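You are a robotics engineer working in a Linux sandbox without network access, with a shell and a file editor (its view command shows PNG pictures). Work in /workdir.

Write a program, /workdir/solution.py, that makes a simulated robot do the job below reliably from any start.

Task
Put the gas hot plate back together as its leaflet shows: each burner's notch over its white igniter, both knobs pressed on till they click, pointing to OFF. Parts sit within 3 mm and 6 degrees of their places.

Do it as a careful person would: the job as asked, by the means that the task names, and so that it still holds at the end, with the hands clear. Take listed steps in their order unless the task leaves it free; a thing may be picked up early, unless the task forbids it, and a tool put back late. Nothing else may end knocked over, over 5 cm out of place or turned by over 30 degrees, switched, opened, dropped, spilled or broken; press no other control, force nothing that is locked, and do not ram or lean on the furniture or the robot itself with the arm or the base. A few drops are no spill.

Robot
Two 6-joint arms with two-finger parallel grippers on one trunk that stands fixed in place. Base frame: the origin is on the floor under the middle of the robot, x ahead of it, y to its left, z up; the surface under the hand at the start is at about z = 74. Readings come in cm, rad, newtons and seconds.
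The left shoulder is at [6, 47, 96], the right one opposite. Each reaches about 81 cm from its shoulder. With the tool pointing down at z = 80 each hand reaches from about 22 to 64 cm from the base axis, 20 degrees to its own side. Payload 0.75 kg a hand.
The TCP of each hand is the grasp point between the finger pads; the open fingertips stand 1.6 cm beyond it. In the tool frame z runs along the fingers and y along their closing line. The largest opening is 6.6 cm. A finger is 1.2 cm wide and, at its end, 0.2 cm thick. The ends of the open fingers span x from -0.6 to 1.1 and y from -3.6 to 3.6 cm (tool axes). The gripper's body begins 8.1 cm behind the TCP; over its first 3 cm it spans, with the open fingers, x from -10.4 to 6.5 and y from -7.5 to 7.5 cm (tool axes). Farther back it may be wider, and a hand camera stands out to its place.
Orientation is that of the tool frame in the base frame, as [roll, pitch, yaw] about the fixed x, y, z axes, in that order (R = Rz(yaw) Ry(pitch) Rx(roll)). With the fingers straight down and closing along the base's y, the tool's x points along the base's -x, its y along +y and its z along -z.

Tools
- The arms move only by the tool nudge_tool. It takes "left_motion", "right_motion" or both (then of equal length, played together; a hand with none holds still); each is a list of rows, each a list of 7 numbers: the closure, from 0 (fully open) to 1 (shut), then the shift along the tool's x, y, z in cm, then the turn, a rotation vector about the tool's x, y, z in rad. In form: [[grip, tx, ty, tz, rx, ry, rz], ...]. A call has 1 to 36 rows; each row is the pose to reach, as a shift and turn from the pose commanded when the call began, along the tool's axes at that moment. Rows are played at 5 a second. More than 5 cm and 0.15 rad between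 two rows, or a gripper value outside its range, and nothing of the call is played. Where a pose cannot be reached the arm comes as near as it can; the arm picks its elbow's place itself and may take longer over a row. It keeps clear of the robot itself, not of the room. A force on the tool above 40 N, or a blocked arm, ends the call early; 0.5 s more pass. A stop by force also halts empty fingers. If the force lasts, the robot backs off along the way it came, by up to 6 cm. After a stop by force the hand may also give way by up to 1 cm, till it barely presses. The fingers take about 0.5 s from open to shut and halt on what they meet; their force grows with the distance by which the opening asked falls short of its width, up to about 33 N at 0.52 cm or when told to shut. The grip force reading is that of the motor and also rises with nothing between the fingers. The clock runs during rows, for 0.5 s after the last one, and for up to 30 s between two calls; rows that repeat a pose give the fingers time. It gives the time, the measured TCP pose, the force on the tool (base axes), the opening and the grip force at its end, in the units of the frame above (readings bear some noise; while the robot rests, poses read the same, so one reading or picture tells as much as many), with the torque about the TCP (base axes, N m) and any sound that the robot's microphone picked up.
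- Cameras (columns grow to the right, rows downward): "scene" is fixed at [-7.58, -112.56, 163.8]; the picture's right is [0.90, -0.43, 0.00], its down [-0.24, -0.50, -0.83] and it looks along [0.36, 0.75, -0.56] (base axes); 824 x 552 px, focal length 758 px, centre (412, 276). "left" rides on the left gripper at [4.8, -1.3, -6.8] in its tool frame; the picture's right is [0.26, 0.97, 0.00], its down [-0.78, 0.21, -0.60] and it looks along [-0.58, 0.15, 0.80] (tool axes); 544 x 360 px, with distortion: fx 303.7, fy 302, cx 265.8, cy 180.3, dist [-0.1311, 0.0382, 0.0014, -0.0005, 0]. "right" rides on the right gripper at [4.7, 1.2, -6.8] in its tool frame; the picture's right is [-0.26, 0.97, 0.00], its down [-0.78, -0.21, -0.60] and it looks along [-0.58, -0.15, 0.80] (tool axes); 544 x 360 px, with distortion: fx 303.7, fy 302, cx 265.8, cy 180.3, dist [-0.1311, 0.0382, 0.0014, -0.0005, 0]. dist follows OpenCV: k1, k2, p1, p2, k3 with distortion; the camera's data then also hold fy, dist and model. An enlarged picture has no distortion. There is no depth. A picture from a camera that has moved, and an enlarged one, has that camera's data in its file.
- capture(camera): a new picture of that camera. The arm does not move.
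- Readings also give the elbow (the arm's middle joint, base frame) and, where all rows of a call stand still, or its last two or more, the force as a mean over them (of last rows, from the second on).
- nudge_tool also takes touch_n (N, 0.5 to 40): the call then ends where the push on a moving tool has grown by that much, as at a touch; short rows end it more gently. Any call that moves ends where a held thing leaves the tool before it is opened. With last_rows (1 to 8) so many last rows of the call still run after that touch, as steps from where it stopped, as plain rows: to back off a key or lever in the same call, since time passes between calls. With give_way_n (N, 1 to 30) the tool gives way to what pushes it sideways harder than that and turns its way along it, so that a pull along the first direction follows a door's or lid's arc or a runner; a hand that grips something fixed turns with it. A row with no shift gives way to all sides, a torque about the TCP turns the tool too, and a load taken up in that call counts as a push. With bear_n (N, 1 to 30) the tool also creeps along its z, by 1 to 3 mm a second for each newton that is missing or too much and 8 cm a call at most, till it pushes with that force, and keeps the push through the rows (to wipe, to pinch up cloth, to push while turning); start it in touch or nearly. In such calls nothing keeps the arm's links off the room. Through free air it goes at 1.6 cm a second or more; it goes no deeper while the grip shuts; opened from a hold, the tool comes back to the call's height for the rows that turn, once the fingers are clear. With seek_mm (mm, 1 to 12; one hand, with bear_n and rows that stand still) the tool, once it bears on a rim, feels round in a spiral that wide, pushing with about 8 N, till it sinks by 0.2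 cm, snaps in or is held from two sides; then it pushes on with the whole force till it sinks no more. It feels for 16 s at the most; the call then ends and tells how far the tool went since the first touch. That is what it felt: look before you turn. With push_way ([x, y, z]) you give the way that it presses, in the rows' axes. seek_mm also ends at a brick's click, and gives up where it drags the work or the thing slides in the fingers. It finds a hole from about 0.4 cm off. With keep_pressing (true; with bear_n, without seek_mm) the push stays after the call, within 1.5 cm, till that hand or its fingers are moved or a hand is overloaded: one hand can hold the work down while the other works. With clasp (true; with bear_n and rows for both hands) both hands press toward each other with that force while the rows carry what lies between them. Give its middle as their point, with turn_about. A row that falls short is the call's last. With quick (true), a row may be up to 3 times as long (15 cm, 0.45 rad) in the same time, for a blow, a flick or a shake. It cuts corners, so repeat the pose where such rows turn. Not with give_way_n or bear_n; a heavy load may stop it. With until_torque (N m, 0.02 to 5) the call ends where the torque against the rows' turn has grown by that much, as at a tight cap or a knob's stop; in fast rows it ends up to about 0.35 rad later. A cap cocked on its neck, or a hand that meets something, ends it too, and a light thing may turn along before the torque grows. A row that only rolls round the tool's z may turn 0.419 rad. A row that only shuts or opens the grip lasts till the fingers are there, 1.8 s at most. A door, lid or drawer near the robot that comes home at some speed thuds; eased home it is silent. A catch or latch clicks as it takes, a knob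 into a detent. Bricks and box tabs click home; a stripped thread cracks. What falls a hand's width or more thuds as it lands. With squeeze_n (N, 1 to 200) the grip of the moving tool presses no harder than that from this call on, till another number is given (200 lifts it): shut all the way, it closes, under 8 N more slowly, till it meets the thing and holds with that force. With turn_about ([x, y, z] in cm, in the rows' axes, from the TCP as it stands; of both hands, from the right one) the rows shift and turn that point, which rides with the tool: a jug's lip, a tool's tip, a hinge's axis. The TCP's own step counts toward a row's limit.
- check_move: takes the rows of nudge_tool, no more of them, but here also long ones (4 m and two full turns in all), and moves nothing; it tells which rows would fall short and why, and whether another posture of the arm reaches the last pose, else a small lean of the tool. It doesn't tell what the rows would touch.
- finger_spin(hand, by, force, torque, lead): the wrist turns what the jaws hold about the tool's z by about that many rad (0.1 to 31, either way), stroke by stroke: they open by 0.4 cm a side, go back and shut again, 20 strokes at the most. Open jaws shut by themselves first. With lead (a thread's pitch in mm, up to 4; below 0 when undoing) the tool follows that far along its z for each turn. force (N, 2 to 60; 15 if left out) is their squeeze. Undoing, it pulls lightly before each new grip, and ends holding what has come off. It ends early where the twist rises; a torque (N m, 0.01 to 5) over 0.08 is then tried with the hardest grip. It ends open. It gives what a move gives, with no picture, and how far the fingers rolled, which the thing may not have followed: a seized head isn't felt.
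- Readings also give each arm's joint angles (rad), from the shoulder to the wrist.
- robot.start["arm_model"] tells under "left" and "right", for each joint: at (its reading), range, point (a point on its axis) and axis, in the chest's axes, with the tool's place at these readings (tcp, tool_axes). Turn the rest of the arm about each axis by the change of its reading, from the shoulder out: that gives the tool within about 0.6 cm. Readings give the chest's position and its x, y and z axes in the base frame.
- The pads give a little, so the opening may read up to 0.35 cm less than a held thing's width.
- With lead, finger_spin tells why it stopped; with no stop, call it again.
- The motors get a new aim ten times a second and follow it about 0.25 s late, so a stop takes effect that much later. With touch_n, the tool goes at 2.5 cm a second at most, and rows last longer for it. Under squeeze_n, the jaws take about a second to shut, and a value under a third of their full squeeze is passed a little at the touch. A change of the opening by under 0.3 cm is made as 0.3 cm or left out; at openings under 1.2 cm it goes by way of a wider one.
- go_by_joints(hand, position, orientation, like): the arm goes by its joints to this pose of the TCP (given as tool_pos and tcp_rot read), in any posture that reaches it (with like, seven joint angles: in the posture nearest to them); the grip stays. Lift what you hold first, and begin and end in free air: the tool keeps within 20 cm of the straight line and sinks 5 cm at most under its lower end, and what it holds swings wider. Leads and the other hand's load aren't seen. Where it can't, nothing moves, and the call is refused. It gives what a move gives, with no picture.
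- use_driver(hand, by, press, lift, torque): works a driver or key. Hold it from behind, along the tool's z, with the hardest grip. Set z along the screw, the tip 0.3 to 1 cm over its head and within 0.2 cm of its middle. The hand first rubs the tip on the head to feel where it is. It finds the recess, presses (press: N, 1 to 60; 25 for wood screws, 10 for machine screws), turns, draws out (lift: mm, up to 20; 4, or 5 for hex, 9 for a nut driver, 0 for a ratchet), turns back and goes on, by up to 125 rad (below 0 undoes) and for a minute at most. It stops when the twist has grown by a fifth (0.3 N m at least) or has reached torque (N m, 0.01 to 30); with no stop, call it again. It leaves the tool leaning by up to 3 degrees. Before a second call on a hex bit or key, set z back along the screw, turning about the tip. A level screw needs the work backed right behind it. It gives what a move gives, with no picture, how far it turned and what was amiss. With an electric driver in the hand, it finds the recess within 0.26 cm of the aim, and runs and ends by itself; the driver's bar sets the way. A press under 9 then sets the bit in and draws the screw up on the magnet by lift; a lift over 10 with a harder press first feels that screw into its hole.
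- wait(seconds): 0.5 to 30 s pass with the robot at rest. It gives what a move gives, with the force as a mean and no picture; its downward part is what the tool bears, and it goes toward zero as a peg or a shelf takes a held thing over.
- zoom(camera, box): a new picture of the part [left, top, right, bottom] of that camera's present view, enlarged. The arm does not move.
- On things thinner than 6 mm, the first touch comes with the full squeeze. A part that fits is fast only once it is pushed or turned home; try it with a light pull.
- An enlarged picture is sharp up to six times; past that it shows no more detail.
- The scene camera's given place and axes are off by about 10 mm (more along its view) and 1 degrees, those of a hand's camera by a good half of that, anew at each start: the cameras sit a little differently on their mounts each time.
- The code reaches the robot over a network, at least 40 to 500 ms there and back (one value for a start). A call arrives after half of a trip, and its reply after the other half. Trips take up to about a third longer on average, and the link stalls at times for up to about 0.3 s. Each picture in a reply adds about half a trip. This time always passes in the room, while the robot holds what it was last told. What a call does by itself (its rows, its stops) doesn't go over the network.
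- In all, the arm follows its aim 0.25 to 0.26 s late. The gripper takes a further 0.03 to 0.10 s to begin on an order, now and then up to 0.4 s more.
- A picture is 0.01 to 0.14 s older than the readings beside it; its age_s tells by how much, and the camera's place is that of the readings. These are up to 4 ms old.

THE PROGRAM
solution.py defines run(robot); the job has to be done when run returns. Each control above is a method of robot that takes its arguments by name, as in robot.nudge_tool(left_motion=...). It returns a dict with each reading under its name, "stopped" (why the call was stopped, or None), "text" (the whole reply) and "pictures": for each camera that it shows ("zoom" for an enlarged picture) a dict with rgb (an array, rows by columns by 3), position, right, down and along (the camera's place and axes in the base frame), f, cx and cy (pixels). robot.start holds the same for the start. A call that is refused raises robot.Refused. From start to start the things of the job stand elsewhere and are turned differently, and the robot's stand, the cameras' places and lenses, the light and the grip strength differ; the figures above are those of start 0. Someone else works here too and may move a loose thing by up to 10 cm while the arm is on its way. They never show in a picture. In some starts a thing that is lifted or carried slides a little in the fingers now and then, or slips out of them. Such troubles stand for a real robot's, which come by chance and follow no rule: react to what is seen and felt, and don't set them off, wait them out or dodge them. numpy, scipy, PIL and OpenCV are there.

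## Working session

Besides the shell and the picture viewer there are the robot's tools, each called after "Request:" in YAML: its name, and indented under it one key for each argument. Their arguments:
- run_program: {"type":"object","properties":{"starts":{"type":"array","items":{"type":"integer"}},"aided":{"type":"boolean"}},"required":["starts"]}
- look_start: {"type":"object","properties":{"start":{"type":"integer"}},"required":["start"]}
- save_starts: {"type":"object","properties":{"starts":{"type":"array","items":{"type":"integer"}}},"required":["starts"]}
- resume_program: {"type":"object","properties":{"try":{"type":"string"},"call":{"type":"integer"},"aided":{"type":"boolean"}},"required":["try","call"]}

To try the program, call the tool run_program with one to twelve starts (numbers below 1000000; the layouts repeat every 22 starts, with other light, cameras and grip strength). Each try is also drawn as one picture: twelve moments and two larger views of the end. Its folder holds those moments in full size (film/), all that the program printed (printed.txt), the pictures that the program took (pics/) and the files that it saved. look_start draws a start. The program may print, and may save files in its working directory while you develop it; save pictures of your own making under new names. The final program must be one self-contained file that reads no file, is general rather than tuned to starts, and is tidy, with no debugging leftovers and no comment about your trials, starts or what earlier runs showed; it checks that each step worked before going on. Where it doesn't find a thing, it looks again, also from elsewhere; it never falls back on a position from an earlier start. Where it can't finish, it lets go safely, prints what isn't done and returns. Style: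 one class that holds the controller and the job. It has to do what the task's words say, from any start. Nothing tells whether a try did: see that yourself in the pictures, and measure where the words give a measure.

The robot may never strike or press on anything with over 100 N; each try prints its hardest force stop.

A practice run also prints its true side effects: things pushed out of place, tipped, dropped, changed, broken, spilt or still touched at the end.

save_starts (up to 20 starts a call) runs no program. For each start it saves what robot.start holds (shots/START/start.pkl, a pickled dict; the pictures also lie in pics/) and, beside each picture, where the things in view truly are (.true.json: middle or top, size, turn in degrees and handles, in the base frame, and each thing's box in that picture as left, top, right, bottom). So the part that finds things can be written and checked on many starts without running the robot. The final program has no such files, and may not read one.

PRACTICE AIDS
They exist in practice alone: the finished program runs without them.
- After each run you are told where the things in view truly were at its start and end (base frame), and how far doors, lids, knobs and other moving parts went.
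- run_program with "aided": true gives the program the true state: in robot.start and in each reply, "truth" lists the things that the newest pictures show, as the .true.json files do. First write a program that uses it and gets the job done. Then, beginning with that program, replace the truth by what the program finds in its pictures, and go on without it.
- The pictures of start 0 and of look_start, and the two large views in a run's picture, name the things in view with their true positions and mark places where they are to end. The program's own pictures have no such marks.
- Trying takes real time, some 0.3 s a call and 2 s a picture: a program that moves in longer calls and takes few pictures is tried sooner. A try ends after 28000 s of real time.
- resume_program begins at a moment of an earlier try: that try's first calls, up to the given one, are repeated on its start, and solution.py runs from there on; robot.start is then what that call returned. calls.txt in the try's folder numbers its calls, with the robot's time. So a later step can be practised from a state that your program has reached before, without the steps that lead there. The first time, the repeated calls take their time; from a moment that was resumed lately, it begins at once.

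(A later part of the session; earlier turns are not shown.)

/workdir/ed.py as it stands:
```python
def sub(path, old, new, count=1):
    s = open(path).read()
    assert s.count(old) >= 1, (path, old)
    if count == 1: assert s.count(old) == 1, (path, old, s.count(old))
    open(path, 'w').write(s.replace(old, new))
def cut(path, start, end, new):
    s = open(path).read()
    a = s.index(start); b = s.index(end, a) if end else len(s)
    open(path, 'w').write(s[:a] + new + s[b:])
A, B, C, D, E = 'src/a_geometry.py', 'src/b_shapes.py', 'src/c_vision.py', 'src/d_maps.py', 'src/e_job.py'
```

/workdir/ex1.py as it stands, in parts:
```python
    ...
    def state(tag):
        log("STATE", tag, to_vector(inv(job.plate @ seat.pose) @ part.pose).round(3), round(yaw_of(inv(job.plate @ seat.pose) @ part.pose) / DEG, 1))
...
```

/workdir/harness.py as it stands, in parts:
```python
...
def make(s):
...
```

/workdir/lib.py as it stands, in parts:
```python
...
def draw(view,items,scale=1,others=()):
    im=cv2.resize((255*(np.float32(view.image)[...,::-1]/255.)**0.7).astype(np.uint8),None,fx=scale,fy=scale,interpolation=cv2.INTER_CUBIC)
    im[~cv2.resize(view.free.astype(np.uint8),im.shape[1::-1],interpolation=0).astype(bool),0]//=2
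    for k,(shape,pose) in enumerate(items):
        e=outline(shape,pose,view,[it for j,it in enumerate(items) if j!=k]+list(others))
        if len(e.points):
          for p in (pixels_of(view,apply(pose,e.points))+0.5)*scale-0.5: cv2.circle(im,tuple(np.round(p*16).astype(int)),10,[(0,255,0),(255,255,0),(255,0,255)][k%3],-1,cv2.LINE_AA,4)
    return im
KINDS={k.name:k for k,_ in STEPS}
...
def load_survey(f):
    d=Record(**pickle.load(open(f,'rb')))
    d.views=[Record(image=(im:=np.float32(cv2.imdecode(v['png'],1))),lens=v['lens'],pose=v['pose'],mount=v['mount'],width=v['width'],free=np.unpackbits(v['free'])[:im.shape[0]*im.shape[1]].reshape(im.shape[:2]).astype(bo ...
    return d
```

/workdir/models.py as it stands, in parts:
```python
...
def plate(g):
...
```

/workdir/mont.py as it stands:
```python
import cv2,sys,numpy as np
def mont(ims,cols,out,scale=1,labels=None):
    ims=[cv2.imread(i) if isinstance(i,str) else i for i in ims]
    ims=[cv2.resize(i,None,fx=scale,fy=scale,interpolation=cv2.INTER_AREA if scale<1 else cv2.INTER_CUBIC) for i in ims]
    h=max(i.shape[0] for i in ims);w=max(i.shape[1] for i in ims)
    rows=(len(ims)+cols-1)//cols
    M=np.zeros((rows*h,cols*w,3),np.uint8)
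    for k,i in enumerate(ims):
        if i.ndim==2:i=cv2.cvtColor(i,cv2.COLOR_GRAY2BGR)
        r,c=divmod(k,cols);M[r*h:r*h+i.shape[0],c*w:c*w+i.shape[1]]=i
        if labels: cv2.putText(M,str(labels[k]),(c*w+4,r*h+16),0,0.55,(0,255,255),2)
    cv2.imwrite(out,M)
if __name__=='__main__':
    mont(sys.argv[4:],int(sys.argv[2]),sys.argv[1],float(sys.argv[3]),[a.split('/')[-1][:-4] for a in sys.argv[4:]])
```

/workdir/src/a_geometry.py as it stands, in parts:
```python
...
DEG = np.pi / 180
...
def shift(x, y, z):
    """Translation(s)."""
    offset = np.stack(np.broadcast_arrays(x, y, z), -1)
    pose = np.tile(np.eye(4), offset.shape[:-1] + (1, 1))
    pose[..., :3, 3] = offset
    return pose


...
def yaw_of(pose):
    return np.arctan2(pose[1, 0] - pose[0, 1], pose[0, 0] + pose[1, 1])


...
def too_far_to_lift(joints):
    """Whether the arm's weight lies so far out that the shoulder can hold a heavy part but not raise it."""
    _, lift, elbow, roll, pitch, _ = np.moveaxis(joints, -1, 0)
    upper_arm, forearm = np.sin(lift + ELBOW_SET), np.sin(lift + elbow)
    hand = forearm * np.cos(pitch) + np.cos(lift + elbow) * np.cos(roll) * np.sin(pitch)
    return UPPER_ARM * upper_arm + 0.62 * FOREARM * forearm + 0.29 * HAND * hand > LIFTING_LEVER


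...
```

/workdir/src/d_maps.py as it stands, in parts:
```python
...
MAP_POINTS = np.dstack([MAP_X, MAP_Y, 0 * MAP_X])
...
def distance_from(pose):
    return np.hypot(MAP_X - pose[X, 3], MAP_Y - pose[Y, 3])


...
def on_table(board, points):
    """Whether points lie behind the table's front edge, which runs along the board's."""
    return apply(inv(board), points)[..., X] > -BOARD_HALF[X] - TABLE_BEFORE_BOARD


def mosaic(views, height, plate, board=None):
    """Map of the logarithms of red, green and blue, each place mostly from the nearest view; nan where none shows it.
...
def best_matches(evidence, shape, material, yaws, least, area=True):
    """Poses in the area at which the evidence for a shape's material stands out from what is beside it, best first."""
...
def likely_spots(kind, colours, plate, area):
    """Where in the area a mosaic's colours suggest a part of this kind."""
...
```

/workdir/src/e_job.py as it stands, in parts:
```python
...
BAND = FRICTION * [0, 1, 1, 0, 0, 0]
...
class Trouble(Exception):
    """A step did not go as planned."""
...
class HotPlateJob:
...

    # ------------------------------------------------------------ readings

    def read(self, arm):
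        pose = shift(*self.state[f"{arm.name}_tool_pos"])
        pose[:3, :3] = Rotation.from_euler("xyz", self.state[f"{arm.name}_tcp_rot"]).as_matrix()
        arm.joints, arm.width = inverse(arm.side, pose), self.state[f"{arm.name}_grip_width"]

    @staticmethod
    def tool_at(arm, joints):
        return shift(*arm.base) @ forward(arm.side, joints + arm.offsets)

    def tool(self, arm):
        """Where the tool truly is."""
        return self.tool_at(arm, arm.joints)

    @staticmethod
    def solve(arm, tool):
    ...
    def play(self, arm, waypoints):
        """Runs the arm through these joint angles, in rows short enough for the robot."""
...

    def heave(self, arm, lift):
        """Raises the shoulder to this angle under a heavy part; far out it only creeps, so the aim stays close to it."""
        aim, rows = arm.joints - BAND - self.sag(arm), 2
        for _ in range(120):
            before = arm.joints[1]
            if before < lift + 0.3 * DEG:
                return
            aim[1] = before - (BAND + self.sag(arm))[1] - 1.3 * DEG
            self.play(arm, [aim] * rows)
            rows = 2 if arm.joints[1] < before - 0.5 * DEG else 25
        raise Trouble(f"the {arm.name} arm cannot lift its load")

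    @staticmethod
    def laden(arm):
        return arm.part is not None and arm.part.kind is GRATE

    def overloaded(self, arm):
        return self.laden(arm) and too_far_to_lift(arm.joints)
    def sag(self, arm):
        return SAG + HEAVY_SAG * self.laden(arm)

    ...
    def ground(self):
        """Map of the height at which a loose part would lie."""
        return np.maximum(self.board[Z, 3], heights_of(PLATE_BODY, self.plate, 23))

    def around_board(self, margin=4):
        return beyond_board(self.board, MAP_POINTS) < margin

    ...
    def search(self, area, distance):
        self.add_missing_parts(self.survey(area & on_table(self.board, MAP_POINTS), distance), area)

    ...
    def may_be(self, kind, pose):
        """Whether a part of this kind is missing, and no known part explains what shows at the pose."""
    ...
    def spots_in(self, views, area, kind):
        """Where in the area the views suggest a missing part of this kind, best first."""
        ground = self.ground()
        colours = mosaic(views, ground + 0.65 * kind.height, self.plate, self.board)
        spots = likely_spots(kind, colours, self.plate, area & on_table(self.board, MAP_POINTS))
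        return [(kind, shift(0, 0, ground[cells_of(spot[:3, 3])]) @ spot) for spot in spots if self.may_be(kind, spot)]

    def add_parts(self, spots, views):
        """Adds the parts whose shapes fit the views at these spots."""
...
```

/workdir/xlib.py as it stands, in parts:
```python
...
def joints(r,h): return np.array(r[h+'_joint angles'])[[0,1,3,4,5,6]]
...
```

```bash
cd /workdir; sed -n 481,985p src/e_job.py
```

```text
        def move_to(pose):
            pose = shift(*pose[:2, 3], self.plate[Z, 3]) @ turn(Z, yaw_of(pose))
            for part in riders:
                part.pose = pose @ inv(self.plate) @ part.pose
            self.plate = pose

        move_to(self.find_hot_plate([(part.kind.shape, inv(self.plate) @ part.pose) for part in riders]))
        points = apply(self.plate, np.array([[-3, SEAT_Y, 0], [-3, -SEAT_Y, 0]]))
        views = [view for point in points for view in self.look_from_above(point, 24)]
        move_to(fit(PLATE, self.plate, views, [1, 1, 0.02, 1e-4, 1e-4, 0.05], WIDE, self.scenery()).pose)
        log("   FOLLOWED plate", self.plate[:3, 3].round(2), yaw_of(self.plate) / DEG) #DBG

    # ------------------------------------------------------------ measuring the parts

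    def scenery(self, without=None):
        """Shapes that can hide or lie behind another."""
        things = [(part.kind.shape, part.pose) for part in self.parts if part is not without]
        return things if without is None else things + [(PLATE, self.plate)]

    def refit(self, part, views, guesses, doubt, pivot=np.eye(4)):
        """Fits a part from guesses (pose, reaches, bar); tells whether it was seen.

        A guess is only tried while no fit has reached its bar. Seen along its axis a part looks
        much alike at two tilts, so a fit that tips it must be clearly better.
        """
        near = [thing for thing in self.scenery(part) if norm((thing[1] - part.pose)[:3, 3]) < 32]

        def better(best, pose, reaches, margin=0.0):
            found = fit(part.kind.shape, pose, views, doubt, reaches, near, pivot)
            found.score *= min(found.count / 20, 1)
            change = inv(part.pose) @ found.pose
            found.merit = found.score - 0.9 * min(tilt_of(change), 0.2) - 0.1 * min(norm(change[:3, 3]), 0.6)
            return found if found.merit > best.merit + margin else best

        best = Record(merit=-1)
        tried = 0 #DBG
        for pose, reaches, bar in guesses:
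            if best.merit < bar:
                best = better(best, pose, reaches)
                tried += 1 #DBG
        if part.kind.turns == 1 and doubt[5] > 0.02:
            best = better(best, face_mark(part.kind, best.pose, views, 12 * DEG), NARROW, 0.03)
        self.dump(part, views, doubt, pivot, near, best) #DBG
        if best.score > SEEN:
            spin = yaw_of(inv(best.pose) @ part.pose) if part.kind.turns > 4 else 0
            part.pose = best.pose @ turn(Z, spin)
        self.show(views[-1], part, f"{part.kind.name} {best.score:.2f} {best.count} n{tried}") #DBG
        return best.score > SEEN

    def track(self, part, view, doubt):
        slid = slide_onto_edges(part.kind.shape, part.pose, view, 60)
        guesses = [(part.pose, NARROW, CLEAR), (part.pose, WIDE, CLEAR), (slid, WIDE, CLEAR)]
        return self.refit(part, [view], guesses, doubt)

    def study(self, part):
        """Looks closely at a part from two sides, or from one if the two don't agree; tells whether it is there."""
        kind = part.kind
        both = self.look_from_above(middle_of(part), 17 + kind.radius, 2, kind.radius + 2)
        guesses = [(part.pose, WIDE, 1), *((pose, WIDE, bar - 0.15) for pose, bar in lying_poses(kind, part.pose))]
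        for views in (both, both[:1]):
            if views and self.refit(part, views, guesses, [1, 1, 1, 0.3, 0.3, 0.3]):
                if kind.step:
                    part.pose = face_up(kind, part.pose, views)
                if kind.turns == 1:
                    part.pose = face_mark(kind, part.pose, views)
                doubt = np.array([0.3, 0.3, 0.3, 0.1, 0.1, 0.1])
                if abs(part.pose[Z, Z]) > np.cos((2 if kind is GRATE else 8) * DEG):
                    part.pose, doubt[3:5] = laid_level(part.pose), 0.002
                if self.refit(part, views, [(part.pose, NARROW, 1)], doubt):
                    return True
        return False

    def measure_held(self, arm, view):
        """Learns how the part lies in the fingers, where it may have slid or swung."""
        part, tool, pivot, play = arm.part, self.tool(arm), arm.planned @ PAD, arm.grip.play

        def moved(axis, amount):
            return tool @ PAD @ from_vector(arm.slip + amount * np.eye(6)[axis]) @ inv(pivot)

        part.pose, spin = moved(0, 0), 2.5 * play[5]
        guesses = [(part.pose, NARROW, 1), (part.pose, WIDE, 0.85), (moved(Z, 0.45), WIDE, 0.85)]
        guesses += [(moved(*move), WIDE, CLEAR) for move in ((Z, -0.45), (5, spin), (5, -spin), (4, 0.2), (4, -0.2))]
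        guesses += [(moved(3, way * 10 * play[3]), WIDE, SEEN) for way in (1, -1)]
        if not any(self.refit(part, [view], guesses, scale * play, pivot) for scale in (1, 3)):
            raise Trouble(f"the {part.kind.name} has slipped")
        arm.grasp = inv(part.pose) @ tool
        slip = to_vector(inv(PAD) @ inv(arm.grasp) @ pivot) * [1, 0, 1, 1, 1, 1]
        log(f"      held width {arm.width}", to_vector(inv(PAD) @ inv(arm.grasp) @ pivot).round(3)) #DBG
        if norm((slip - arm.slip) * [1, 1, 1, 4, 4, 4]) > 0.22:
            arm.slip = slip

    def is_seated(self, seat):
        """Whether the part, as last measured, sits in its place."""
        kind, part = seat.kind, seat.part
        error = inv(self.plate @ seat.pose) @ part.pose
        period = 2 * np.pi / kind.turns
        yaw = 0 if kind.turns > 4 else (yaw_of(error) + period / 2) % period - period / 2
        if norm(error[:3, 3]) < 3: log(f"      seat error", error[:3, 3].round(2), f"tilt {tilt_of(error) / DEG:.1f} yaw {yaw / DEG:.1f}") #DBG
        return (norm(error[:2, 3]) < 0.24 and abs(error[Z, 3]) < 0.22 and tilt_of(error) < 3.5 * DEG
                and abs(yaw) < 4.8 * DEG and (kind is not KNOB or part.clicked))

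    # ------------------------------------------------------------ searching

    def ground(self):
        """Map of the height at which a loose part would lie."""
        return np.maximum(self.board[Z, 3], heights_of(PLATE_BODY, self.plate, 23))

    def around_board(self, margin=4):
        return beyond_board(self.board, MAP_POINTS) < margin

    def survey(self, area, distance=31):
        """Pictures that between them show the area of the map."""
        views, unseen, ground = [], area.astype(np.float32), self.ground()
        for _ in range(12):
            if unseen.sum() < 0.02 * area.sum():
                break
            cell = np.unravel_index((cv2.blur(unseen, (81, 101)) * cv2.blur(unseen, (9, 9))).argmax(), unseen.shape)
            point = np.array([MAP_X[cell], MAP_Y[cell], ground[cell]])
            unseen[distance_from(shift(*point)) < 6] = 0
            for view in self.look_from_above(point, distance):
                views.append(view)
                unseen[from_above(view, ground, self.plate)[1] & (distance_from(view.pose) < 22)] = 0
        self.dump_survey(views) #DBG
        return views

    def take_stock(self):
        """Finds the board and the parts on it."""
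        self.board = self.board_under_plate()
        for distance in (31, 27):
            views = self.survey(self.around_board() & (self.ground() < self.plate[Z, 3] - 1), distance)
            board = find_board(views, self.plate)
            if board is not None:
                self.board = board
                return self.add_missing_parts(views, self.around_board())
        raise Trouble("the board was not found")

    def search(self, area, distance):
        self.add_missing_parts(self.survey(area & on_table(self.board, MAP_POINTS), distance), area)

    def is_missing(self, kind):
        return sum(part.kind is kind for part in self.parts) < sum(seat.kind is kind for seat in self.seats)

    def may_be(self, kind, pose):
        """Whether a part of this kind is missing, and no known part explains what shows at the pose."""
        def rivals(part):
            small = max(part.kind.radius, kind.radius) < PAN.radius
            alike = part.kind.material == kind.material or part.pose[Z, 3] < self.plate[Z, 3] - 1
            return (part.kind is kind or small and alike) and norm((part.pose - pose)[:2, 3]) < kind.radius

        return self.is_missing(kind) and not any(map(rivals, self.parts))

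    def spots_in(self, views, area, kind):
        """Where in the area the views suggest a missing part of this kind, best first."""
        ground = self.ground()
        colours = mosaic(views, ground + 0.65 * kind.height, self.plate, self.board)
        spots = likely_spots(kind, colours, self.plate, area & on_table(self.board, MAP_POINTS))
        return [(kind, shift(0, 0, ground[cells_of(spot[:3, 3])]) @ spot) for spot in spots if self.may_be(kind, spot)]

    def add_parts(self, spots, views):
        """Adds the parts whose shapes fit the views at these spots."""
        others = [(PLATE, self.plate), *self.scenery()]
        fits = [(kind, recognise(kind, spot, 1.5 if spot[Z, 3] > self.board[Z, 3] + 1 else 0.25, views, others))
                for kind, spot in spots]
        for kind, found in sorted(fits, key=lambda pair: -pair[1].score):
            if found.score > 0.62 and self.may_be(kind, found.pose):
                self.parts.append(Record(kind=kind, pose=found.pose, clicked=False))
                log(f"   found {kind.name} {found.score:.2f}", found.pose[:3, 3].round(1), f"tilt {tilt_of(found.pose) / DEG:.0f} yaw {yaw_of(found.pose) / DEG:.0f}") #DBG

    def add_missing_parts(self, views, area):
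        """Adds the parts that the views show; a likely spot that they leave in doubt gets a closer look."""
        spots = [spot for kind in filter(self.is_missing, KINDS) for spot in self.spots_in(views, area, kind)[:5]]
        self.add_parts(spots, views)
        for kind, spot in spots:
            if self.may_be(kind, spot):
                log("   closer look", kind.name, spot[:3, 3]) #DBG
                views = self.look_from_above(spot[:3, 3], 20 + kind.radius)
                self.dump_survey(views) #DBG
                self.add_parts([(kind, spot), *self.spots_in(views, distance_from(spot) < 6, kind)[:1]], views)

    # ------------------------------------------------------------ planning

    def free_spots(self, part, margin=0.0):
        """Poses on the board where the part can be laid down."""
        kind = part.kind
        yaws = [0] if kind.turns > 4 or margin else np.arange(12) * 30 * DEG / kind.turns
        x, y, yaw = grid(np.arange(-16, 17, 2), np.arange(-42, 43, 2.5), yaws)
        spots = self.board @ shift(x, y, 0) @ turn(Z, yaw)
        points = apply(spots, kind.shape.edges[::len(kind.shape.edges) // 120, :3])
        clear = widen(self.terrain(part), 1.25 + margin)[cells_of(points)] < self.board[Z, 3] + 0.1
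        return spots[(clear & (beyond_board(self.board, points) < -0.4 - 2 * margin)).all(1)]

    def tipping_spots(self, arm):
        """Poses just over the board from which a part held across its waist tips onto its base, and their costs."""
        kind = arm.part.kind
        tools = hand_pose(*grid(AROUND[::4], DEG * np.arange(-90, 46, 6)))
        poses = tools @ inv(arm.grasp)
        hull, margins = hand_hull(arm.side, arm.grip.opening)
        part_low = apply(poses, kind.shape.edges[:, :3])[..., Z].min(1)
        lowest = np.minimum(part_low, (apply(tools, hull)[..., Z] - margins).min(1) - 0.2)
        costs = 12 * np.arccos(np.clip(poses[:, Z, Z], -1, 1)) + (part_low - lowest)
        good = costs < costs.min() + 4
        poses = (shift(0, 0, -lowest) @ poses)[good]
        return (self.free_spots(arm.part, 1)[:, None] @ poses).reshape(-1, 4, 4), costs[good]

    def seat_tools(self, seat, hands):
        """Tool poses that seat a part held by each of the grasps, level or a little tipped, and what the tipping costs."""
        tips, turns = grid(seat.kind.tips, np.arange(seat.kind.turns) * 2 * np.pi / seat.kind.turns)
        places = shift(0, 0, seat.kind.radius * tips) @ self.plate @ seat.pose @ turn(Z, turns)
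        return places[:, None] @ hands @ (PAD @ turn(Y, tips) @ inv(PAD))[:, None], 12 * tips[:, None]

    def put_costs(self, arm, seat, grip, room):
        """Cost of seating a part with each grasp of a grip."""
        if not grip.seats:
            return np.full(len(grip.hands), np.inf)
        tools, tipping = self.seat_tools(seat, grip.hands)
        return (tipping + self.tool_costs(arm, tools, grip.opening, room, 2 * (seat.kind is GRATE))).min(0)

    def take_costs(self, arm, seat, grip, room):
        """Cost of each grasp of a grip on the seat's part as it lies; those like a failed one cost more."""
        part = seat.part
        tools, (up, hover) = part.pose @ grip.hands, approach(part, grip)
        costs = grip.costs + np.maximum(self.tool_costs(arm, tools, grip.opening, room, 12 * (part.kind is GRATE)),
                                        self.tool_costs(arm, shift(*hover * up) @ tools, FULL_OPENING, room))
        for failed_arm, tool in seat.failed_grasps:
            likeness = np.exp(-norm(to_vector(inv(tool) @ tools) * [0.2, 0.2, 0.2, 2, 2, 2], axis=1) ** 2)
            costs += 8 * likeness * (failed_arm is arm)
        return costs

    def plan(self, seat, regrasp_cost):
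        """How to take a seat's part: the arm, the grip and the grasp, and the spot to set it down at first, if any."""
        part = seat.part
        room = self.room(part)
        ways = [Record(arm=arm, grip=grip, take=self.take_costs(arm, seat, grip, room),
                       put=self.put_costs(arm, seat, grip, room))
                for arm in self.arms for grip in part.kind.grips]
        options = [((way.take + way.put).min(), way, (way.take + way.put).argmin(), None) for way in ways]

        def by_way_of(spots, way, end):
            """Each of some good grasps for one end of the way, with its cost for each spot."""
            for index in np.argsort(end)[:150:len(end) // 400 + 1]:
                if np.isfinite(end[index]):
                    tools = shift(0, 0, -0.1) @ spots @ way.grip.hands[index]
                    yield index, end[index] + self.tool_costs(
                        way.arm, tools, way.grip.opening, room, 30 * (part.kind is GRATE))

        if min(option[0] for option in options) > regrasp_cost + 2 and len(spots := self.free_spots(part)):
            onward = np.full(len(spots), np.inf)
            for way in ways:
                for _, costs in by_way_of(spots, way, way.put + way.grip.costs):
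                    onward = np.minimum(onward, costs)
            onward += regrasp_cost + 0.01 * norm((spots - part.pose)[:, :2, 3], axis=1)
            options += [((costs + onward).min(), way, index, spots[(costs + onward).argmin()])
                        for way in ways for index, costs in by_way_of(spots, way, way.take)]
        cost, way, index, spot = min(options, key=lambda option: option[0])
        log(f"   plan cost {cost:.1f} {way.arm.name} w{way.grip.width} lean {np.arcsin(way.grip.hands[index][2, 0]) / DEG:.0f}", None if spot is None else spot[:2, 3], np.round([o[0] for o in options[:len(ways)]], 1)) #DBG
        if not np.isfinite(cost):
            raise Trouble(f"the {part.kind.name} cannot be brought to its place")
        return way.arm, way.grip, way.grip.hands[index], spot

    def plan_righting(self, seat):
        """How to take a part that has fallen over: the arm, the grip and the grasp."""
        grip, room = grip_across(seat.kind, seat.part.pose), self.room(seat.part)
        costs = np.array([self.take_costs(arm, seat, grip, room) for arm in self.arms])
        if not np.isfinite(costs).any():
            raise Trouble(f"the fallen {seat.kind.name} cannot be reached")
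        side, index = np.unravel_index(costs.argmin(), costs.shape)
        log(f"   righting cost {costs.min():.1f}", self.arms[side].name, (seat.part.pose @ grip.hands[index])[Z, :3]) #DBG
        return self.arms[side], grip, grip.hands[index]

    def best_for_held(self, arm, poses, costs, overload):
        """Of these poses for the held part, the one that suits the arm best.

        A part never lies in the fingers quite as planned, so one that suits the planned grasp will do at a pinch.
        """
        room = self.room(arm.part)
        as_held, as_planned = (self.tool_costs(arm, poses @ grasp, arm.grip.opening, room, overload * self.laden(arm))
                               for grasp in (arm.grasp, arm.planned))
        spins = np.abs(self.solve(arm, poses @ arm.grasp)[:, 5] - arm.joints[5])
        costs = costs + np.minimum(as_held, as_planned + 1) + 0.4 * spins
        if not np.isfinite(costs).any():
            raise Trouble(f"the {arm.part.kind.name} cannot be put down as it is held")
        return poses[costs.argmin()]

    # ------------------------------------------------------------ handling

    def pick(self, arm, part, grip, grasp):
        """Takes a part with the tool at this pose in its frame, and lifts it."""
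        kind = part.kind
        arm.up, hover = approach(part, grip)

        def target():
            view = self.look(arm, middle_of(part), kind.radius + 1.5)
            if not self.track(part, view, [0.3, 0.3, 0.1, 0.004, 0.004, 0.03]):
                raise Moved(f"the {kind.name} is no longer where it lay")
            return shift(*hover * arm.up) @ part.pose @ grasp

        self.travel(arm, shift(0, 0, 1.5) @ shift(*hover * arm.up) @ part.pose @ grasp)
        goal = shift(*-hover * arm.up) @ self.settle_over(arm, target, PAD[None, :3, 3], 0.14)
        self.set_opening(arm, grip.opening)
        if self.lower(arm, goal) > 0.35:
            raise Trouble(f"the fingers did not get down around the {kind.name}")
        log("   at grasp", to_vector(inv(goal) @ self.tool(arm)).round(3)) #DBG
        slip = to_vector(inv(self.tool(arm) @ PAD) @ goal @ PAD) * [1, 0, 1, 0, 1, 0]
        self.set_opening(arm, 0)
        log("   width", arm.width) #DBG
        if abs(arm.width - grip.width) > 0.45:
            raise Trouble(f"the fingers did not close on the {kind.name}")
        arm.part, arm.grip, arm.planned, arm.grasp, arm.slip, arm.up = part, grip, grasp, grasp, slip, UP
        self.rise(arm, 3)
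        self.measure_held(arm, self.look(arm))

    def hold_over(self, arm, seat):
        """Lines the held part up just over its seat; gives the tool pose that seats it."""
        kind = seat.kind
        hover = kind.entry + 0.8
        tools, tipping = self.seat_tools(seat, arm.grasp[None])
        place = inv(self.plate) @ self.best_for_held(arm, tools[:, 0] @ inv(arm.grasp), tipping[:, 0], 2)
        log(f"   place tip {tilt_of(place) / DEG:.0f}", self.solve(arm, self.plate @ place @ arm.grasp).round(2)) #DBG

        def target():
            view = self.look(arm)
            self.measure_held(arm, view)
            plate = self.plate_in(view)
            if plate is None:
                raise Moved("the hot plate is no longer where it stood")
            return shift(0, 0, hover) @ plate @ place @ arm.grasp

        self.travel(arm, shift(0, 0, hover + 2.5) @ self.plate @ place @ arm.grasp)
        radius = kind.radius if kind.turns <= 4 else 0
        probes = apply(inv(arm.grasp), ring(radius, 0, 4))
        return shift(0, 0, -hover) @ self.settle_over(arm, target, probes, 0.07 + 0.005 * radius)

    def put_on(self, arm, seat):
        """Sets the held part into its seat and lets go."""
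        part = arm.part
        for _ in range(2):
            try:
                goal = self.hold_over(arm, seat)
            except Moved:
                self.follow_plate()
                goal = self.hold_over(arm, seat)
            is_in = self.lower(arm, goal, 0.7) < 0.28
            if is_in and seat.kind is KNOB:
                self.press(arm, goal)
            if part.clicked if seat.kind is KNOB else is_in:
                self.release(arm)
                part.pose = self.plate @ seat.pose @ turn(Z, yaw_of(inv(self.plate @ seat.pose) @ part.pose))
                return
            log("   NOT IN") #DBG
            self.rise(arm, 2.5)
        raise Trouble(f"the {seat.kind.name} does not go into its place")

    def lay_down(self, arm, spot=None):
        """Lays the held part on the board, on the nearest spot that will do if none is given."""
        if spot is None:
            fallen = all(arm.grip is not grip for grip in arm.part.kind.grips)
            spots, costs = self.tipping_spots(arm) if fallen else (self.free_spots(arm.part), 0)
            ways = norm((spots - self.tool(arm))[:, :2, 3], axis=1)
            spot = self.best_for_held(arm, spots, np.resize(costs, len(spots)) + 0.1 * ways, 30)
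            log(f"   lay at", spot[:3, 3], f"tilt {tilt_of(spot) / DEG:.0f}", self.solve(arm, spot @ arm.grasp).round(2)) #DBG
        goal = spot @ arm.grasp
        self.travel(arm, shift(0, 0, 4) @ goal)
        self.settle_over(arm, lambda: shift(0, 0, 1.5) @ goal, PAD[None, :3, 3], 0.4)
        self.lower(arm, shift(0, 0, -0.1) @ goal)
        self.release(arm)

    def set_down_here(self, arm):
        """Lowers the held part onto whatever lies under it."""
        points = apply(self.tool(arm) @ inv(arm.grasp), arm.part.kind.shape.edges[:, :3])
        gap = (points[:, Z] - self.terrain()[cells_of(points)]).min()
        self.lower(arm, shift(0, 0, -max(gap, 0)) @ self.tool(arm))

    def note_release(self, arm):
        arm.part.pose, arm.part = self.tool(arm) @ inv(arm.grasp), None

    def release(self, arm):
        """Takes the push out of the joints, lets go and draws the hand back."""
        opening = arm.grip.opening if arm.part else arm.width + 1
        if arm.part:
            self.note_release(arm)
        with suppress(Stopped):
            self.play(arm, [arm.joints + self.lead(arm, 0)])
        self.set_opening(arm, opening)
        self.rise(arm, 4)
        self.set_opening(arm, FULL_OPENING)
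        arm.up = UP

    def recover(self):
        """Leaves both hands empty, open and in free air."""
        for arm in self.arms:
            if arm.part and arm.width < arm.grip.width - 0.6:
                self.note_release(arm)
            with suppress(Trouble, self.robot.Refused):
                if arm.part and not arm.part.clicked:
                    self.lay_down(arm)
            with suppress(Trouble, self.robot.Refused):
                if arm.part:
                    self.set_down_here(arm)
            with suppress(Trouble, self.robot.Refused):
                if arm.opening < FULL_OPENING:
                    self.release(arm)

    # ------------------------------------------------------------ the steps

    def find_part(self, seat):
        """Gives the seat the nearest part of its kind, measured afresh; tells whether there is one."""
        kind, last_seen = seat.kind, None
        for distance in (31, 27, 33, 24, 29):
            if last_seen is not None:
                self.search(distance_from(last_seen) < 11 + kind.radius, distance)
            if self.is_missing(kind):
                self.search(self.around_board(8), distance)
            free = [part for part in self.parts if part.kind is kind
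                    and all(other is seat or other.part is not part for other in self.seats)]
            last_seen = None
            if free:
                seat.part = min(free, key=lambda part: norm((part.pose - self.plate @ seat.pose)[:3, 3]))
                if self.study(seat.part):
                    return True
                last_seen, self.parts = seat.part.pose, [part for part in self.parts if part is not seat.part]
        return False

    def move_part(self, seat, regrasp_cost):
        """Takes a seat's part to its place, or to a better spot on the board; tells whether it went to its place."""
        if seat.kind.waist and tilt_of(seat.part.pose) > FALLEN:
            (arm, grip, grasp), spot = self.plan_righting(seat), None
        else:
            arm, grip, grasp, spot = self.plan(seat, regrasp_cost)
        seat.failed_grasps.append((arm, seat.part.pose @ grasp))
        self.pick(arm, seat.part, grip, grasp)
        seat.failed_grasps.pop()
        if spot is not None or not grip.seats:
            self.lay_down(arm, spot)
            return False
        self.put_on(arm, seat)
        view = self.look(arm)
        self.anchor(view, view)
        return self.track(seat.part, view, [0.3, 0.3, 0.3, 0.04, 0.04, 0.06]) and self.is_seated(seat)

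    def install(self, seat):
        """Carries out one step of the leaflet, trying again after any trouble; tells whether it is done."""
        regrasp_cost = 4
        for _ in range(9):
            if seat.part and seat.part.clicked:
                print("A knob has clicked on for good, but could not be seen to point to OFF.")
                return True
            try:
                if not self.find_part(seat):
                    print(f"No {seat.kind.name} was found.")
                    return False
                if self.is_seated(seat):
                    return True
                if seat.cover and seat.cover.done and self.find_part(seat.cover):
                    self.move_part(seat.cover, -1000)
                    seat.cover.done = False
                elif self.move_part(seat, regrasp_cost):
                    return True
                else: log("   not seated yet") #DBG
                regrasp_cost += 5
            except (Trouble, self.robot.Refused) as trouble:
                print(f"Trying again: {trouble}.")
                log(f"   TROUBLE {trouble}") #DBG
                self.recover()
        return False

    def run(self):
        """Goes through the leaflet; pans and burners are checked again before the caps go on, the rest at the end."""
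        try:
            for arm in self.arms:
                self.park(arm)
            self.calibrate()
            self.take_stock()
            for seat in self.seats[:6] + self.seats[2:] + self.seats[6:]:
                log("==", seat.kind.name, seat.pose[Y, 3], self.state["time"]) #DBG
                seat.done = self.install(seat)
                if not seat.done:
                    break
        except (Trouble, self.robot.Refused) as trouble:
            print(trouble)
        self.recover()
        for arm in self.arms:
            with suppress(Trouble, self.robot.Refused):
                self.park(arm)
        left = [seat.kind.name for seat in self.seats if not seat.done]
        print("Not done: " + ", ".join(left) if left else "The hot plate is together.")
    def note(self, text): #DBG
        log("   NOTE", text); print(text) #DBG
    def show(self, view, part, text): #DBG
        self.shown = getattr(self, "shown", 0) + 1 #DBG
        log(f"      [fit{self.shown}] {text}", part.pose[:3, 3].round(2), f"tilt {tilt_of(part.pose) / DEG:.1f} yaw {yaw_of(part.pose) / DEG:.1f}") #DBG
    def pack(self, views): #DBG
        return [dict(png=cv2.imencode(".png", np.uint8(v.image))[1], lens=v.lens, pose=v.pose, free=np.packbits(v.free), mount=v.arm.mount, width=v.arm.width) for v in views] #DBG
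    def dump(self, part, views, doubt, pivot, near, found): #DBG
        names = lambda shape: next((k.name for k, _ in STEPS if k.shape is shape), "plate") #DBG
        pickle.dump(dict(kind=part.kind.name, guess=part.pose, views=self.pack(views), doubt=doubt, pivot=pivot, near=[(names(a), b) for a, b in near], found=found), open(f"fit{getattr(self, 'shown', 0) + 1:03d}.pkl", "wb")) #DBG
    def dump_survey(self, views): #DBG
        self.surveys = getattr(self, "surveys", 0) + 1 #DBG
        log("   SURVEY", self.surveys, len(views)) #DBG
        pickle.dump(dict(views=self.pack(views), plate=self.plate, parts=[(p.kind.name, p.pose) for p in self.parts], board=self.board), open(f"survey{self.surveys}.pkl", "wb")) #DBG


def run(robot):
    np.set_printoptions(precision=3, suppress=True, linewidth=170) #DBG
    HotPlateJob(robot).run()
```

```bash
cd /workdir; cat s2.py; cat harness.py | head -40; cat lib.py | head -60; ls -d runs/04*
```

```text
exec(open('harness.py').read())
exec(open('lib.py').read().split('from mont import mont')[1])
for f in sys.argv[1:]:
    d=load_survey(f); t0=time.time(); s=int(re.search(r'start(\d+)',f)[1]); truth=truth_of(s)
    job=make(s); true=job.parts; job.plate=d.plate; job.parts=[Record(kind=KINDS[n],pose=p) for n,p in d.parts]; n0=len(job.parts)
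    job.board=find_board(d.views,d.plate) if not d.parts else d.board
    L=[]; log=lambda *a:L.append(a); job.look_from_above=lambda *a:[]; job.dump_survey=lambda v:0
    KD=KINDS; KINDS=tuple(k for k in (GRATE,PAN,LARGE_BURNER,SMALL_BURNER,LARGE_CAP,SMALL_CAP,KNOB))
    job.add_missing_parts(d.views,job.around_board()); KINDS=KD
    out=[]
    for p,l in zip(job.parts[n0:],[l for l in L if "found" in l[0]]):
        t=min((t for t in true if t.kind is p.kind),key=lambda t:norm((t.pose-p.pose)[:3,3])); e=inv(t.pose)@p.pose
        out.append(f"{''.join(w[0] for w in p.kind.name.split())}{l[0].split()[-1][1:]} d{norm(middle_of(t)-middle_of(p)):.1f}"+(f"t{tilt_of(e)/DEG:.0f}" if tilt_of(e)>5*DEG else '')+(f"y{yaw_of(e)/DEG:.0f}" if p.kind.turns==1 and abs(yaw_of(e))>10*DEG else ''))
    print(f[5:],len(job.parts),' | '.join(out),[(l[1],l[2].round().tolist()) for l in L if 'closer' in l[0]],f'{time.time()-t0:.0f}s',flush=True)
import glob,json,pickle,time,sys
exec(''.join(open(f).read() for f in sorted(glob.glob('/workdir/src/[a-e]_*.py'))))
np.set_printoptions(precision=2,suppress=True,linewidth=170)
NAMES={"burner knob": (KNOB, 90), "drip pan": (PAN, 0), "large burner": (LARGE_BURNER, -90), "small burner": (SMALL_BURNER, -90), "large burner cap": (LARGE_CAP, 0), "small burner cap": (SMALL_CAP, 0), "burner grate": (GRATE, 0)}
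def truth_of(s):
    T={}
    for f in glob.glob(f'shots/{s}/pics/*.true.json'):
        for t in json.load(open(f))['things']: T[(t['name'],tuple(t['centre']))]=t
    return list(T.values())
def true_pose(t):
    kind,d=NAMES[t['name']]
    tilt = t["tilt"] * DEG * (1 if kind is GRATE else -1)
    return kind, shift(*t["centre"]) @ turn(Y, tilt) @ turn(Z, (t["yaw"] + d) * DEG) @ shift(0, 0, -kind.height / 2)
def make(s):
    job=HotPlateJob(Record(start=pickle.load(open(f'shots/{s}/start.pkl','rb'))))
    for t in truth_of(s):
        if t['name']=='gas hot plate':
            job.plate=shift(t['centre'][0],t['centre'][1],80.8)@turn(Z,(t['yaw']+90)*DEG)
        elif t['name'] in NAMES:
            kind,pose=true_pose(t)
            job.parts.append(Record(kind=kind,pose=pose,clicked=False))
    job.board=job.board_under_plate()
    return job
import glob
exec(''.join(open(f).read() for f in sorted(glob.glob('/workdir/src/[a-d]_*.py'))))
import pickle,json,time
from mont import mont
np.set_printoptions(precision=2,suppress=True,linewidth=170)
def mklens(p): return Record(focal=np.array([p['f'],p.get('fy',p['f'])]),centre=np.array([p['cx'],p['cy']])-0.5,distortion=np.array(p.get('dist',np.zeros(5)),float))
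def readT(r,h):
    T=shift(*r[h+'_tool_pos']);T[:3,:3]=Rotation.from_euler('xyz',r[h+'_tcp_rot']).as_matrix();return T
def draw(view,items,scale=1,others=()):
    im=cv2.resize((255*(np.float32(view.image)[...,::-1]/255.)**0.7).astype(np.uint8),None,fx=scale,fy=scale,interpolation=cv2.INTER_CUBIC)
    im[~cv2.resize(view.free.astype(np.uint8),im.shape[1::-1],interpolation=0).astype(bool),0]//=2
    for k,(shape,pose) in enumerate(items):
        e=outline(shape,pose,view,[it for j,it in enumerate(items) if j!=k]+list(others))
        if len(e.points):
          for p in (pixels_of(view,apply(pose,e.points))+0.5)*scale-0.5: cv2.circle(im,tuple(np.round(p*16).astype(int)),10,[(0,255,0),(255,255,0),(255,0,255)][k%3],-1,cv2.LINE_AA,4)
    return im
KINDS={k.name:k for k,_ in STEPS}
def load_fit(f):
    d=Record(**pickle.load(open(f,'rb'))); d.kind=KINDS[d.kind]
    d.near=[(PLATE if n=='plate' else KINDS[n].shape,p) for n,p in d.near]
    vs=[]
    for v in d.views:
        im=np.float32(cv2.imdecode(v['png'],1))
        vs.append(Record(image=im,lens=v['lens'],pose=v['pose'],mount=v['mount'],width=v['width'],free=np.unpackbits(v['free'])[:im.shape[0]*im.shape[1]].reshape(im.shape[:2]).astype(bool)))
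    d.views=vs; return d
def load_survey(f):
    d=Record(**pickle.load(open(f,'rb')))
    d.views=[Record(image=(im:=np.float32(cv2.imdecode(v['png'],1))),lens=v['lens'],pose=v['pose'],mount=v['mount'],width=v['width'],free=np.unpackbits(v['free'])[:im.shape[0]*im.shape[1]].reshape(im.shape[:2]).astype(bool)) for v in d.views]
    return d
runs/040_start11
runs/040_start14
runs/040_start20
runs/040_start23
runs/040_start6
runs/040_start9
runs/041_start10
runs/041_start12
runs/041_start15
runs/041_start16
runs/041_start17
runs/041_start19
runs/041_start21
runs/041_start3
runs/041_start36
runs/041_start8
runs/042_start17
runs/043_start21
runs/044_start16
```

```bash
cd /workdir; cat > s3.py <<'E'
exec(open('harness.py').read())
exec(open('lib.py').read().split('from mont import mont')[1])
from mont import mont
d=load_survey(sys.argv[1]); s=int(re.search(r'start(\d+)',sys.argv[1])[1])
job=make(s); job.plate=d.plate; job.board=d.board; job.parts=[Record(kind=KINDS[n],pose=p) for n,p in d.parts]
print([(n,p[:3,3].round(0).tolist()) for n,p in d.parts]); print(d.plate[:3,3], d.board[:3,3])
kind=KINDS[sys.argv[2]]
log=print
col=mosaic(d.views,job.ground()+0.65*kind.height,job.plate,job.board)
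sp=job.spots_in(d.views,job.around_board(8),kind)
print([(s[:3,3].round(1).tolist(),round(yaw_of(s)/DEG)) for k,s in sp])
im=np.uint8(255*(np.clip(np.exp(np.nan_to_num(col))-8,0,255)/255)**0.7)[::-1,::-1,::-1]
im=cv2.resize(im,None,fx=1.6,fy=1.6)
vs=[cv2.resize(draw(v,[]),None,fx=0.6,fy=0.6) for v in d.views]
while len(vs)%3: vs.append(0*vs[0])
m=np.vstack([np.hstack(vs[i:i+3]) for i in range(0,len(vs),3)])
W=max(m.shape[1],im.shape[1]); pad=lambda a:np.pad(a,((0,0),(0,W-a.shape[1]),(0,0)))
cv2.imwrite('v/a.png',np.vstack([pad(im[150:]),pad(m)]))
E
python s3.py runs/044_start16/survey2.pkl grate
```

```text
[('small cap', [59.0, -13.0, 83.0]), ('grate', [62.0, -43.0, 75.0]), ('drip pan', [59.0, 6.0, 81.0]), ('large cap', [59.0, 6.0, 83.0]), ('knob', [48.0, -13.0, 81.0]), ('drip pan', [59.0, -13.0, 81.0]), ('small burner', [59.0, -13.0, 82.0]), ('knob', [48.0, 6.0, 81.0]), ('large burner', [59.0, 6.0, 82.0])]
[55.99 -3.69 80.92] [50.5  -3.75 75.32]
[]
```

View /workdir/v/a.png

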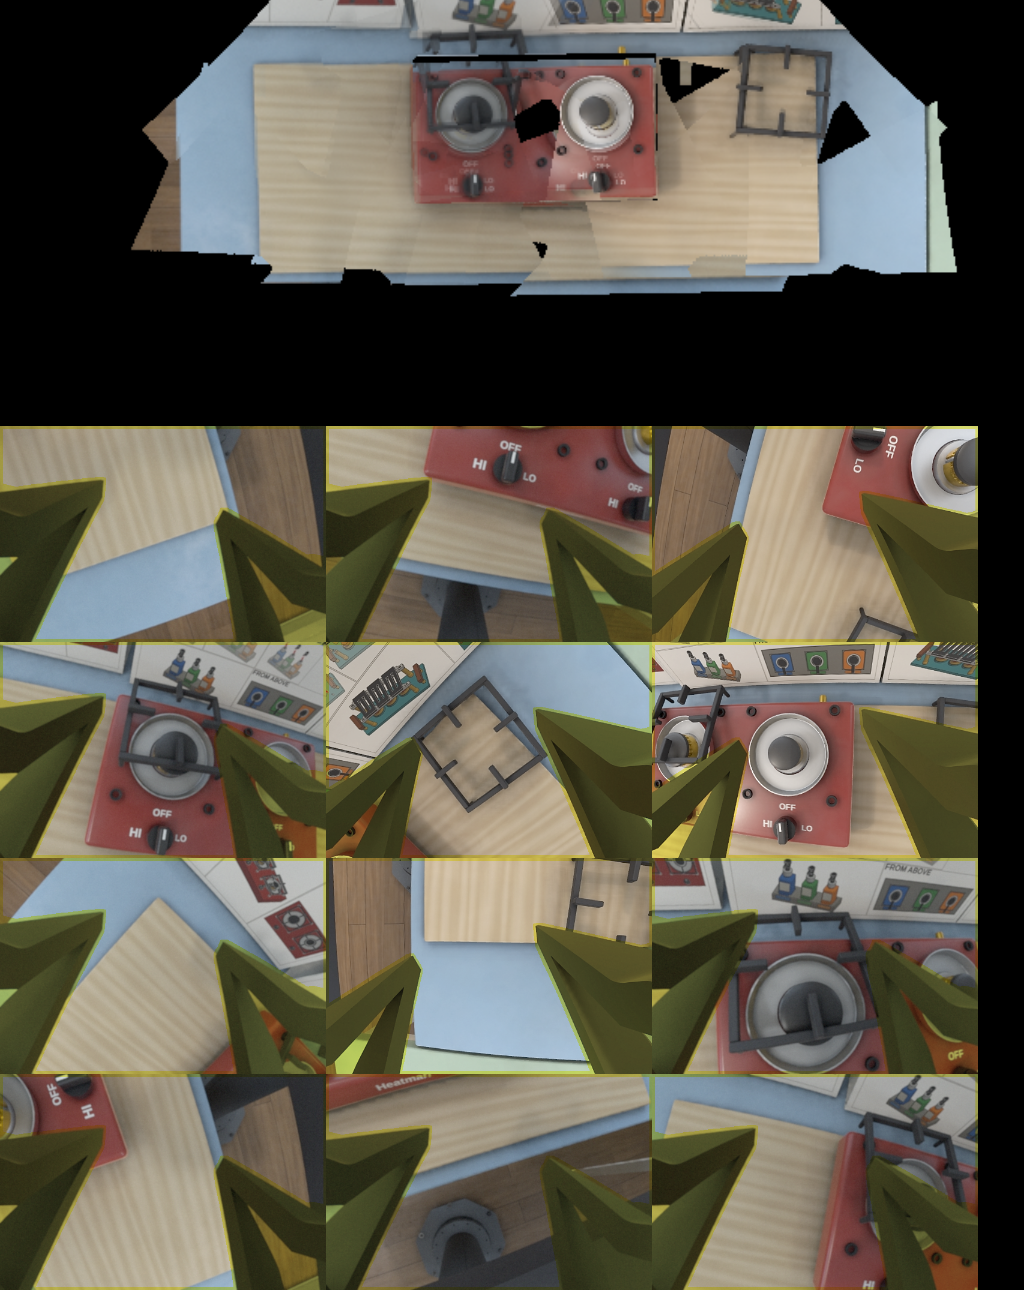

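```bash
cd /workdir; cat > e.py <<'E'
from ed import *
cut(E,'    def spots_in(self','    def add_parts(self','''    def spots_in(self, views, area, kind, count):
        """The likeliest spots in the area, on the board and on the plate, for a missing part of this kind."""
        area, ground, spots = area & on_table(self.board, MAP_POINTS), self.ground(), []
        for level in (self.board[Z, 3], self.plate[Z, 3]):
            colours = mosaic(views, level + 0.65 * kind.height, self.plate, self.board)
            likely = likely_spots(kind, colours, self.plate, area & (np.abs(ground - level) < 1))
            spots += [(kind, shift(0, 0, level) @ spot) for spot in likely
                      if self.may_be(kind, shift(0, 0, level) @ spot)][:count]
        return spots

''')
sub(E,'self.spots_in(views, area, kind)[:5]]','self.spots_in(views, area, kind, 4)]')
sub(E,'*self.spots_in(views, distance_from(spot) < 6, kind)[:1]]','*self.spots_in(views, distance_from(spot) < 6, kind, 1)]')
cut(E,'    def heave(self','    @staticmethod\n    def laden','''    def heave(self, arm, lift):
        """Raises the shoulder to this angle under a heavy part; far out it only creeps, so the aim stays close to it."""
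        aim, lead, creeping = arm.joints - BAND - self.sag(arm), (BAND + self.sag(arm))[1], False
        for _ in range(150):
            before, creeping = arm.joints[1], creeping or too_far_to_lift(arm.joints)
            if before < lift + 0.3 * DEG:
                return
            aim[1] = before - (lead if creeping else 5 * DEG)
            try:
                self.play(arm, [aim] * (25 if creeping else 2))
            except Stopped:
                lead = max(lead - 0.2 * DEG * creeping, 3.1 * DEG)
            log(f"      heave {creeping} {lead / DEG:.1f} {(before - arm.joints[1]) / DEG:.2f} left {(arm.joints[1] - lift) / DEG:.1f}", arm.joints[1:3].round(2), self.state[arm.name + "_ft_force"]) #DBG
            creeping = not creeping and arm.joints[1] > before - 0.5 * DEG
        raise Trouble(f"the {arm.name} arm cannot lift its load")

''')
E
python e.py; sed -i 's/job.around_board(8),kind)/job.around_board(8),kind,4)/' s3.py; python s3.py runs/044_start16/survey2.pkl grate;  python s2.py runs/044_start16/survey{2,3,4,6}.pkl
```

```text
[('small cap', [59.0, -13.0, 83.0]), ('grate', [62.0, -43.0, 75.0]), ('drip pan', [59.0, 6.0, 81.0]), ('large cap', [59.0, 6.0, 83.0]), ('knob', [48.0, -13.0, 81.0]), ('drip pan', [59.0, -13.0, 81.0]), ('small burner', [59.0, -13.0, 82.0]), ('knob', [48.0, 6.0, 81.0]), ('large burner', [59.0, 6.0, 82.0])]
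[55.99 -3.69 80.92] [50.5  -3.75 75.32]
[]
044_start16/survey2.pkl 9  [] 2s
044_start16/survey3.pkl 9  [] 2s
044_start16/survey4.pkl 9  [] 2s
044_start16/survey6.pkl 10 g.63 d12.6t9 [] 3s
```

```bash
cd /workdir; cat > s4.py <<'E'
exec(open('harness.py').read())
exec(open('lib.py').read().split('from mont import mont')[1])
ims=[]
for f in sys.argv[2:]:
    d=load_survey(f); s=int(re.search(r'start(\d+)',f)[1])
    job=make(s); job.plate=d.plate; job.board=d.board; job.parts=[Record(kind=KINDS[n],pose=p) for n,p in d.parts]
    kind=KINDS[sys.argv[1]]
    col=mosaic(d.views,job.plate[Z,3]+0.65*kind.height,job.plate,job.board)
    area=job.ground()>job.plate[Z,3]-1
    for name,ev in (('max',-col.max(-1)),('red',-col[...,0])):
      for least in (0.4,0.3,0.2,0.15):
        print(name,least,[(s[:2,3].round(1).tolist(),round(yaw_of(s)/DEG)) for s in best_matches(ev,kind.shape,kind.material,DEG*np.arange(0,90,4),least,area)][:5])
    im=np.uint8(255*(np.clip(np.exp(np.nan_to_num(col))-8,0,255)/255)**0.7)[::-1,::-1,::-1]
    ims.append(cv2.resize(im[80:230,200:440],None,fx=2,fy=2))
cv2.imwrite('v/a.png',np.hstack(ims))
E
python s4.py grate runs/044_start16/survey{2,3,4}.pkl
```

```text
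max 0.4 []
max 0.3 []
max 0.2 [([61.2, 6.5], 4), ([63.2, 6.5], 4), ([53.8, -13.5], 8)]
max 0.15 [([61.2, 6.5], 4), ([63.2, 6.5], 4), ([53.8, -13.5], 8), ([57.0, 6.2], 88), ([47.0, -7.8], 0)]
red 0.4 []
red 0.3 []
red 0.2 [([61.2, 6.2], 4), ([63.5, 6.5], 4), ([53.8, -13.5], 8)]
red 0.15 [([61.2, 6.2], 4), ([63.5, 6.5], 4), ([53.8, -13.5], 8), ([56.8, 6.0], 4), ([50.5, 0.5], 0)]
max 0.4 []
max 0.3 [([58.2, 6.2], 0), ([61.2, 6.0], 0), ([63.5, 6.0], 88)]
max 0.2 [([58.2, 6.2], 0), ([61.2, 6.0], 0), ([63.5, 6.0], 88), ([59.0, -7.0], 0)]
max 0.15 [([58.2, 6.2], 0), ([61.2, 6.0], 0), ([63.5, 6.0], 88), ([59.0, -7.0], 0), ([61.2, -0.5], 88)]
red 0.4 []
red 0.3 [([58.2, 6.2], 0), ([63.5, 6.0], 88), ([61.2, 6.0], 0)]
red 0.2 [([58.2, 6.2], 0), ([63.5, 6.0], 88), ([61.2, 6.0], 0), ([59.2, -7.0], 0)]
red 0.15 [([58.2, 6.2], 0), ([63.5, 6.0], 88), ([61.2, 6.0], 0), ([59.2, -7.0], 0), ([61.0, -0.5], 0)]
max 0.4 []
max 0.3 [([61.8, 6.0], 4)]
max 0.2 [([61.8, 6.0], 4), ([64.5, 5.8], 88), ([57.8, 5.8], 0), ([62.0, 15.0], 32), ([64.2, -7.8], 84)]
max 0.15 [([61.8, 6.0], 4), ([64.5, 5.8], 88), ([57.8, 5.8], 0), ([62.0, 15.0], 32), ([64.2, -7.8], 84)]
red 0.4 []
red 0.3 [([61.8, 6.0], 4), ([64.5, 5.8], 88)]
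red 0.2 [([61.8, 6.0], 4), ([64.5, 5.8], 88), ([57.8, 5.8], 0), ([62.0, 15.0], 32), ([59.5, -7.2], 88)]
red 0.15 [([61.8, 6.0], 4), ([64.5, 5.8], 88), ([57.8, 5.8], 0), ([62.0, 15.0], 32), ([59.5, -7.2], 88)]
```

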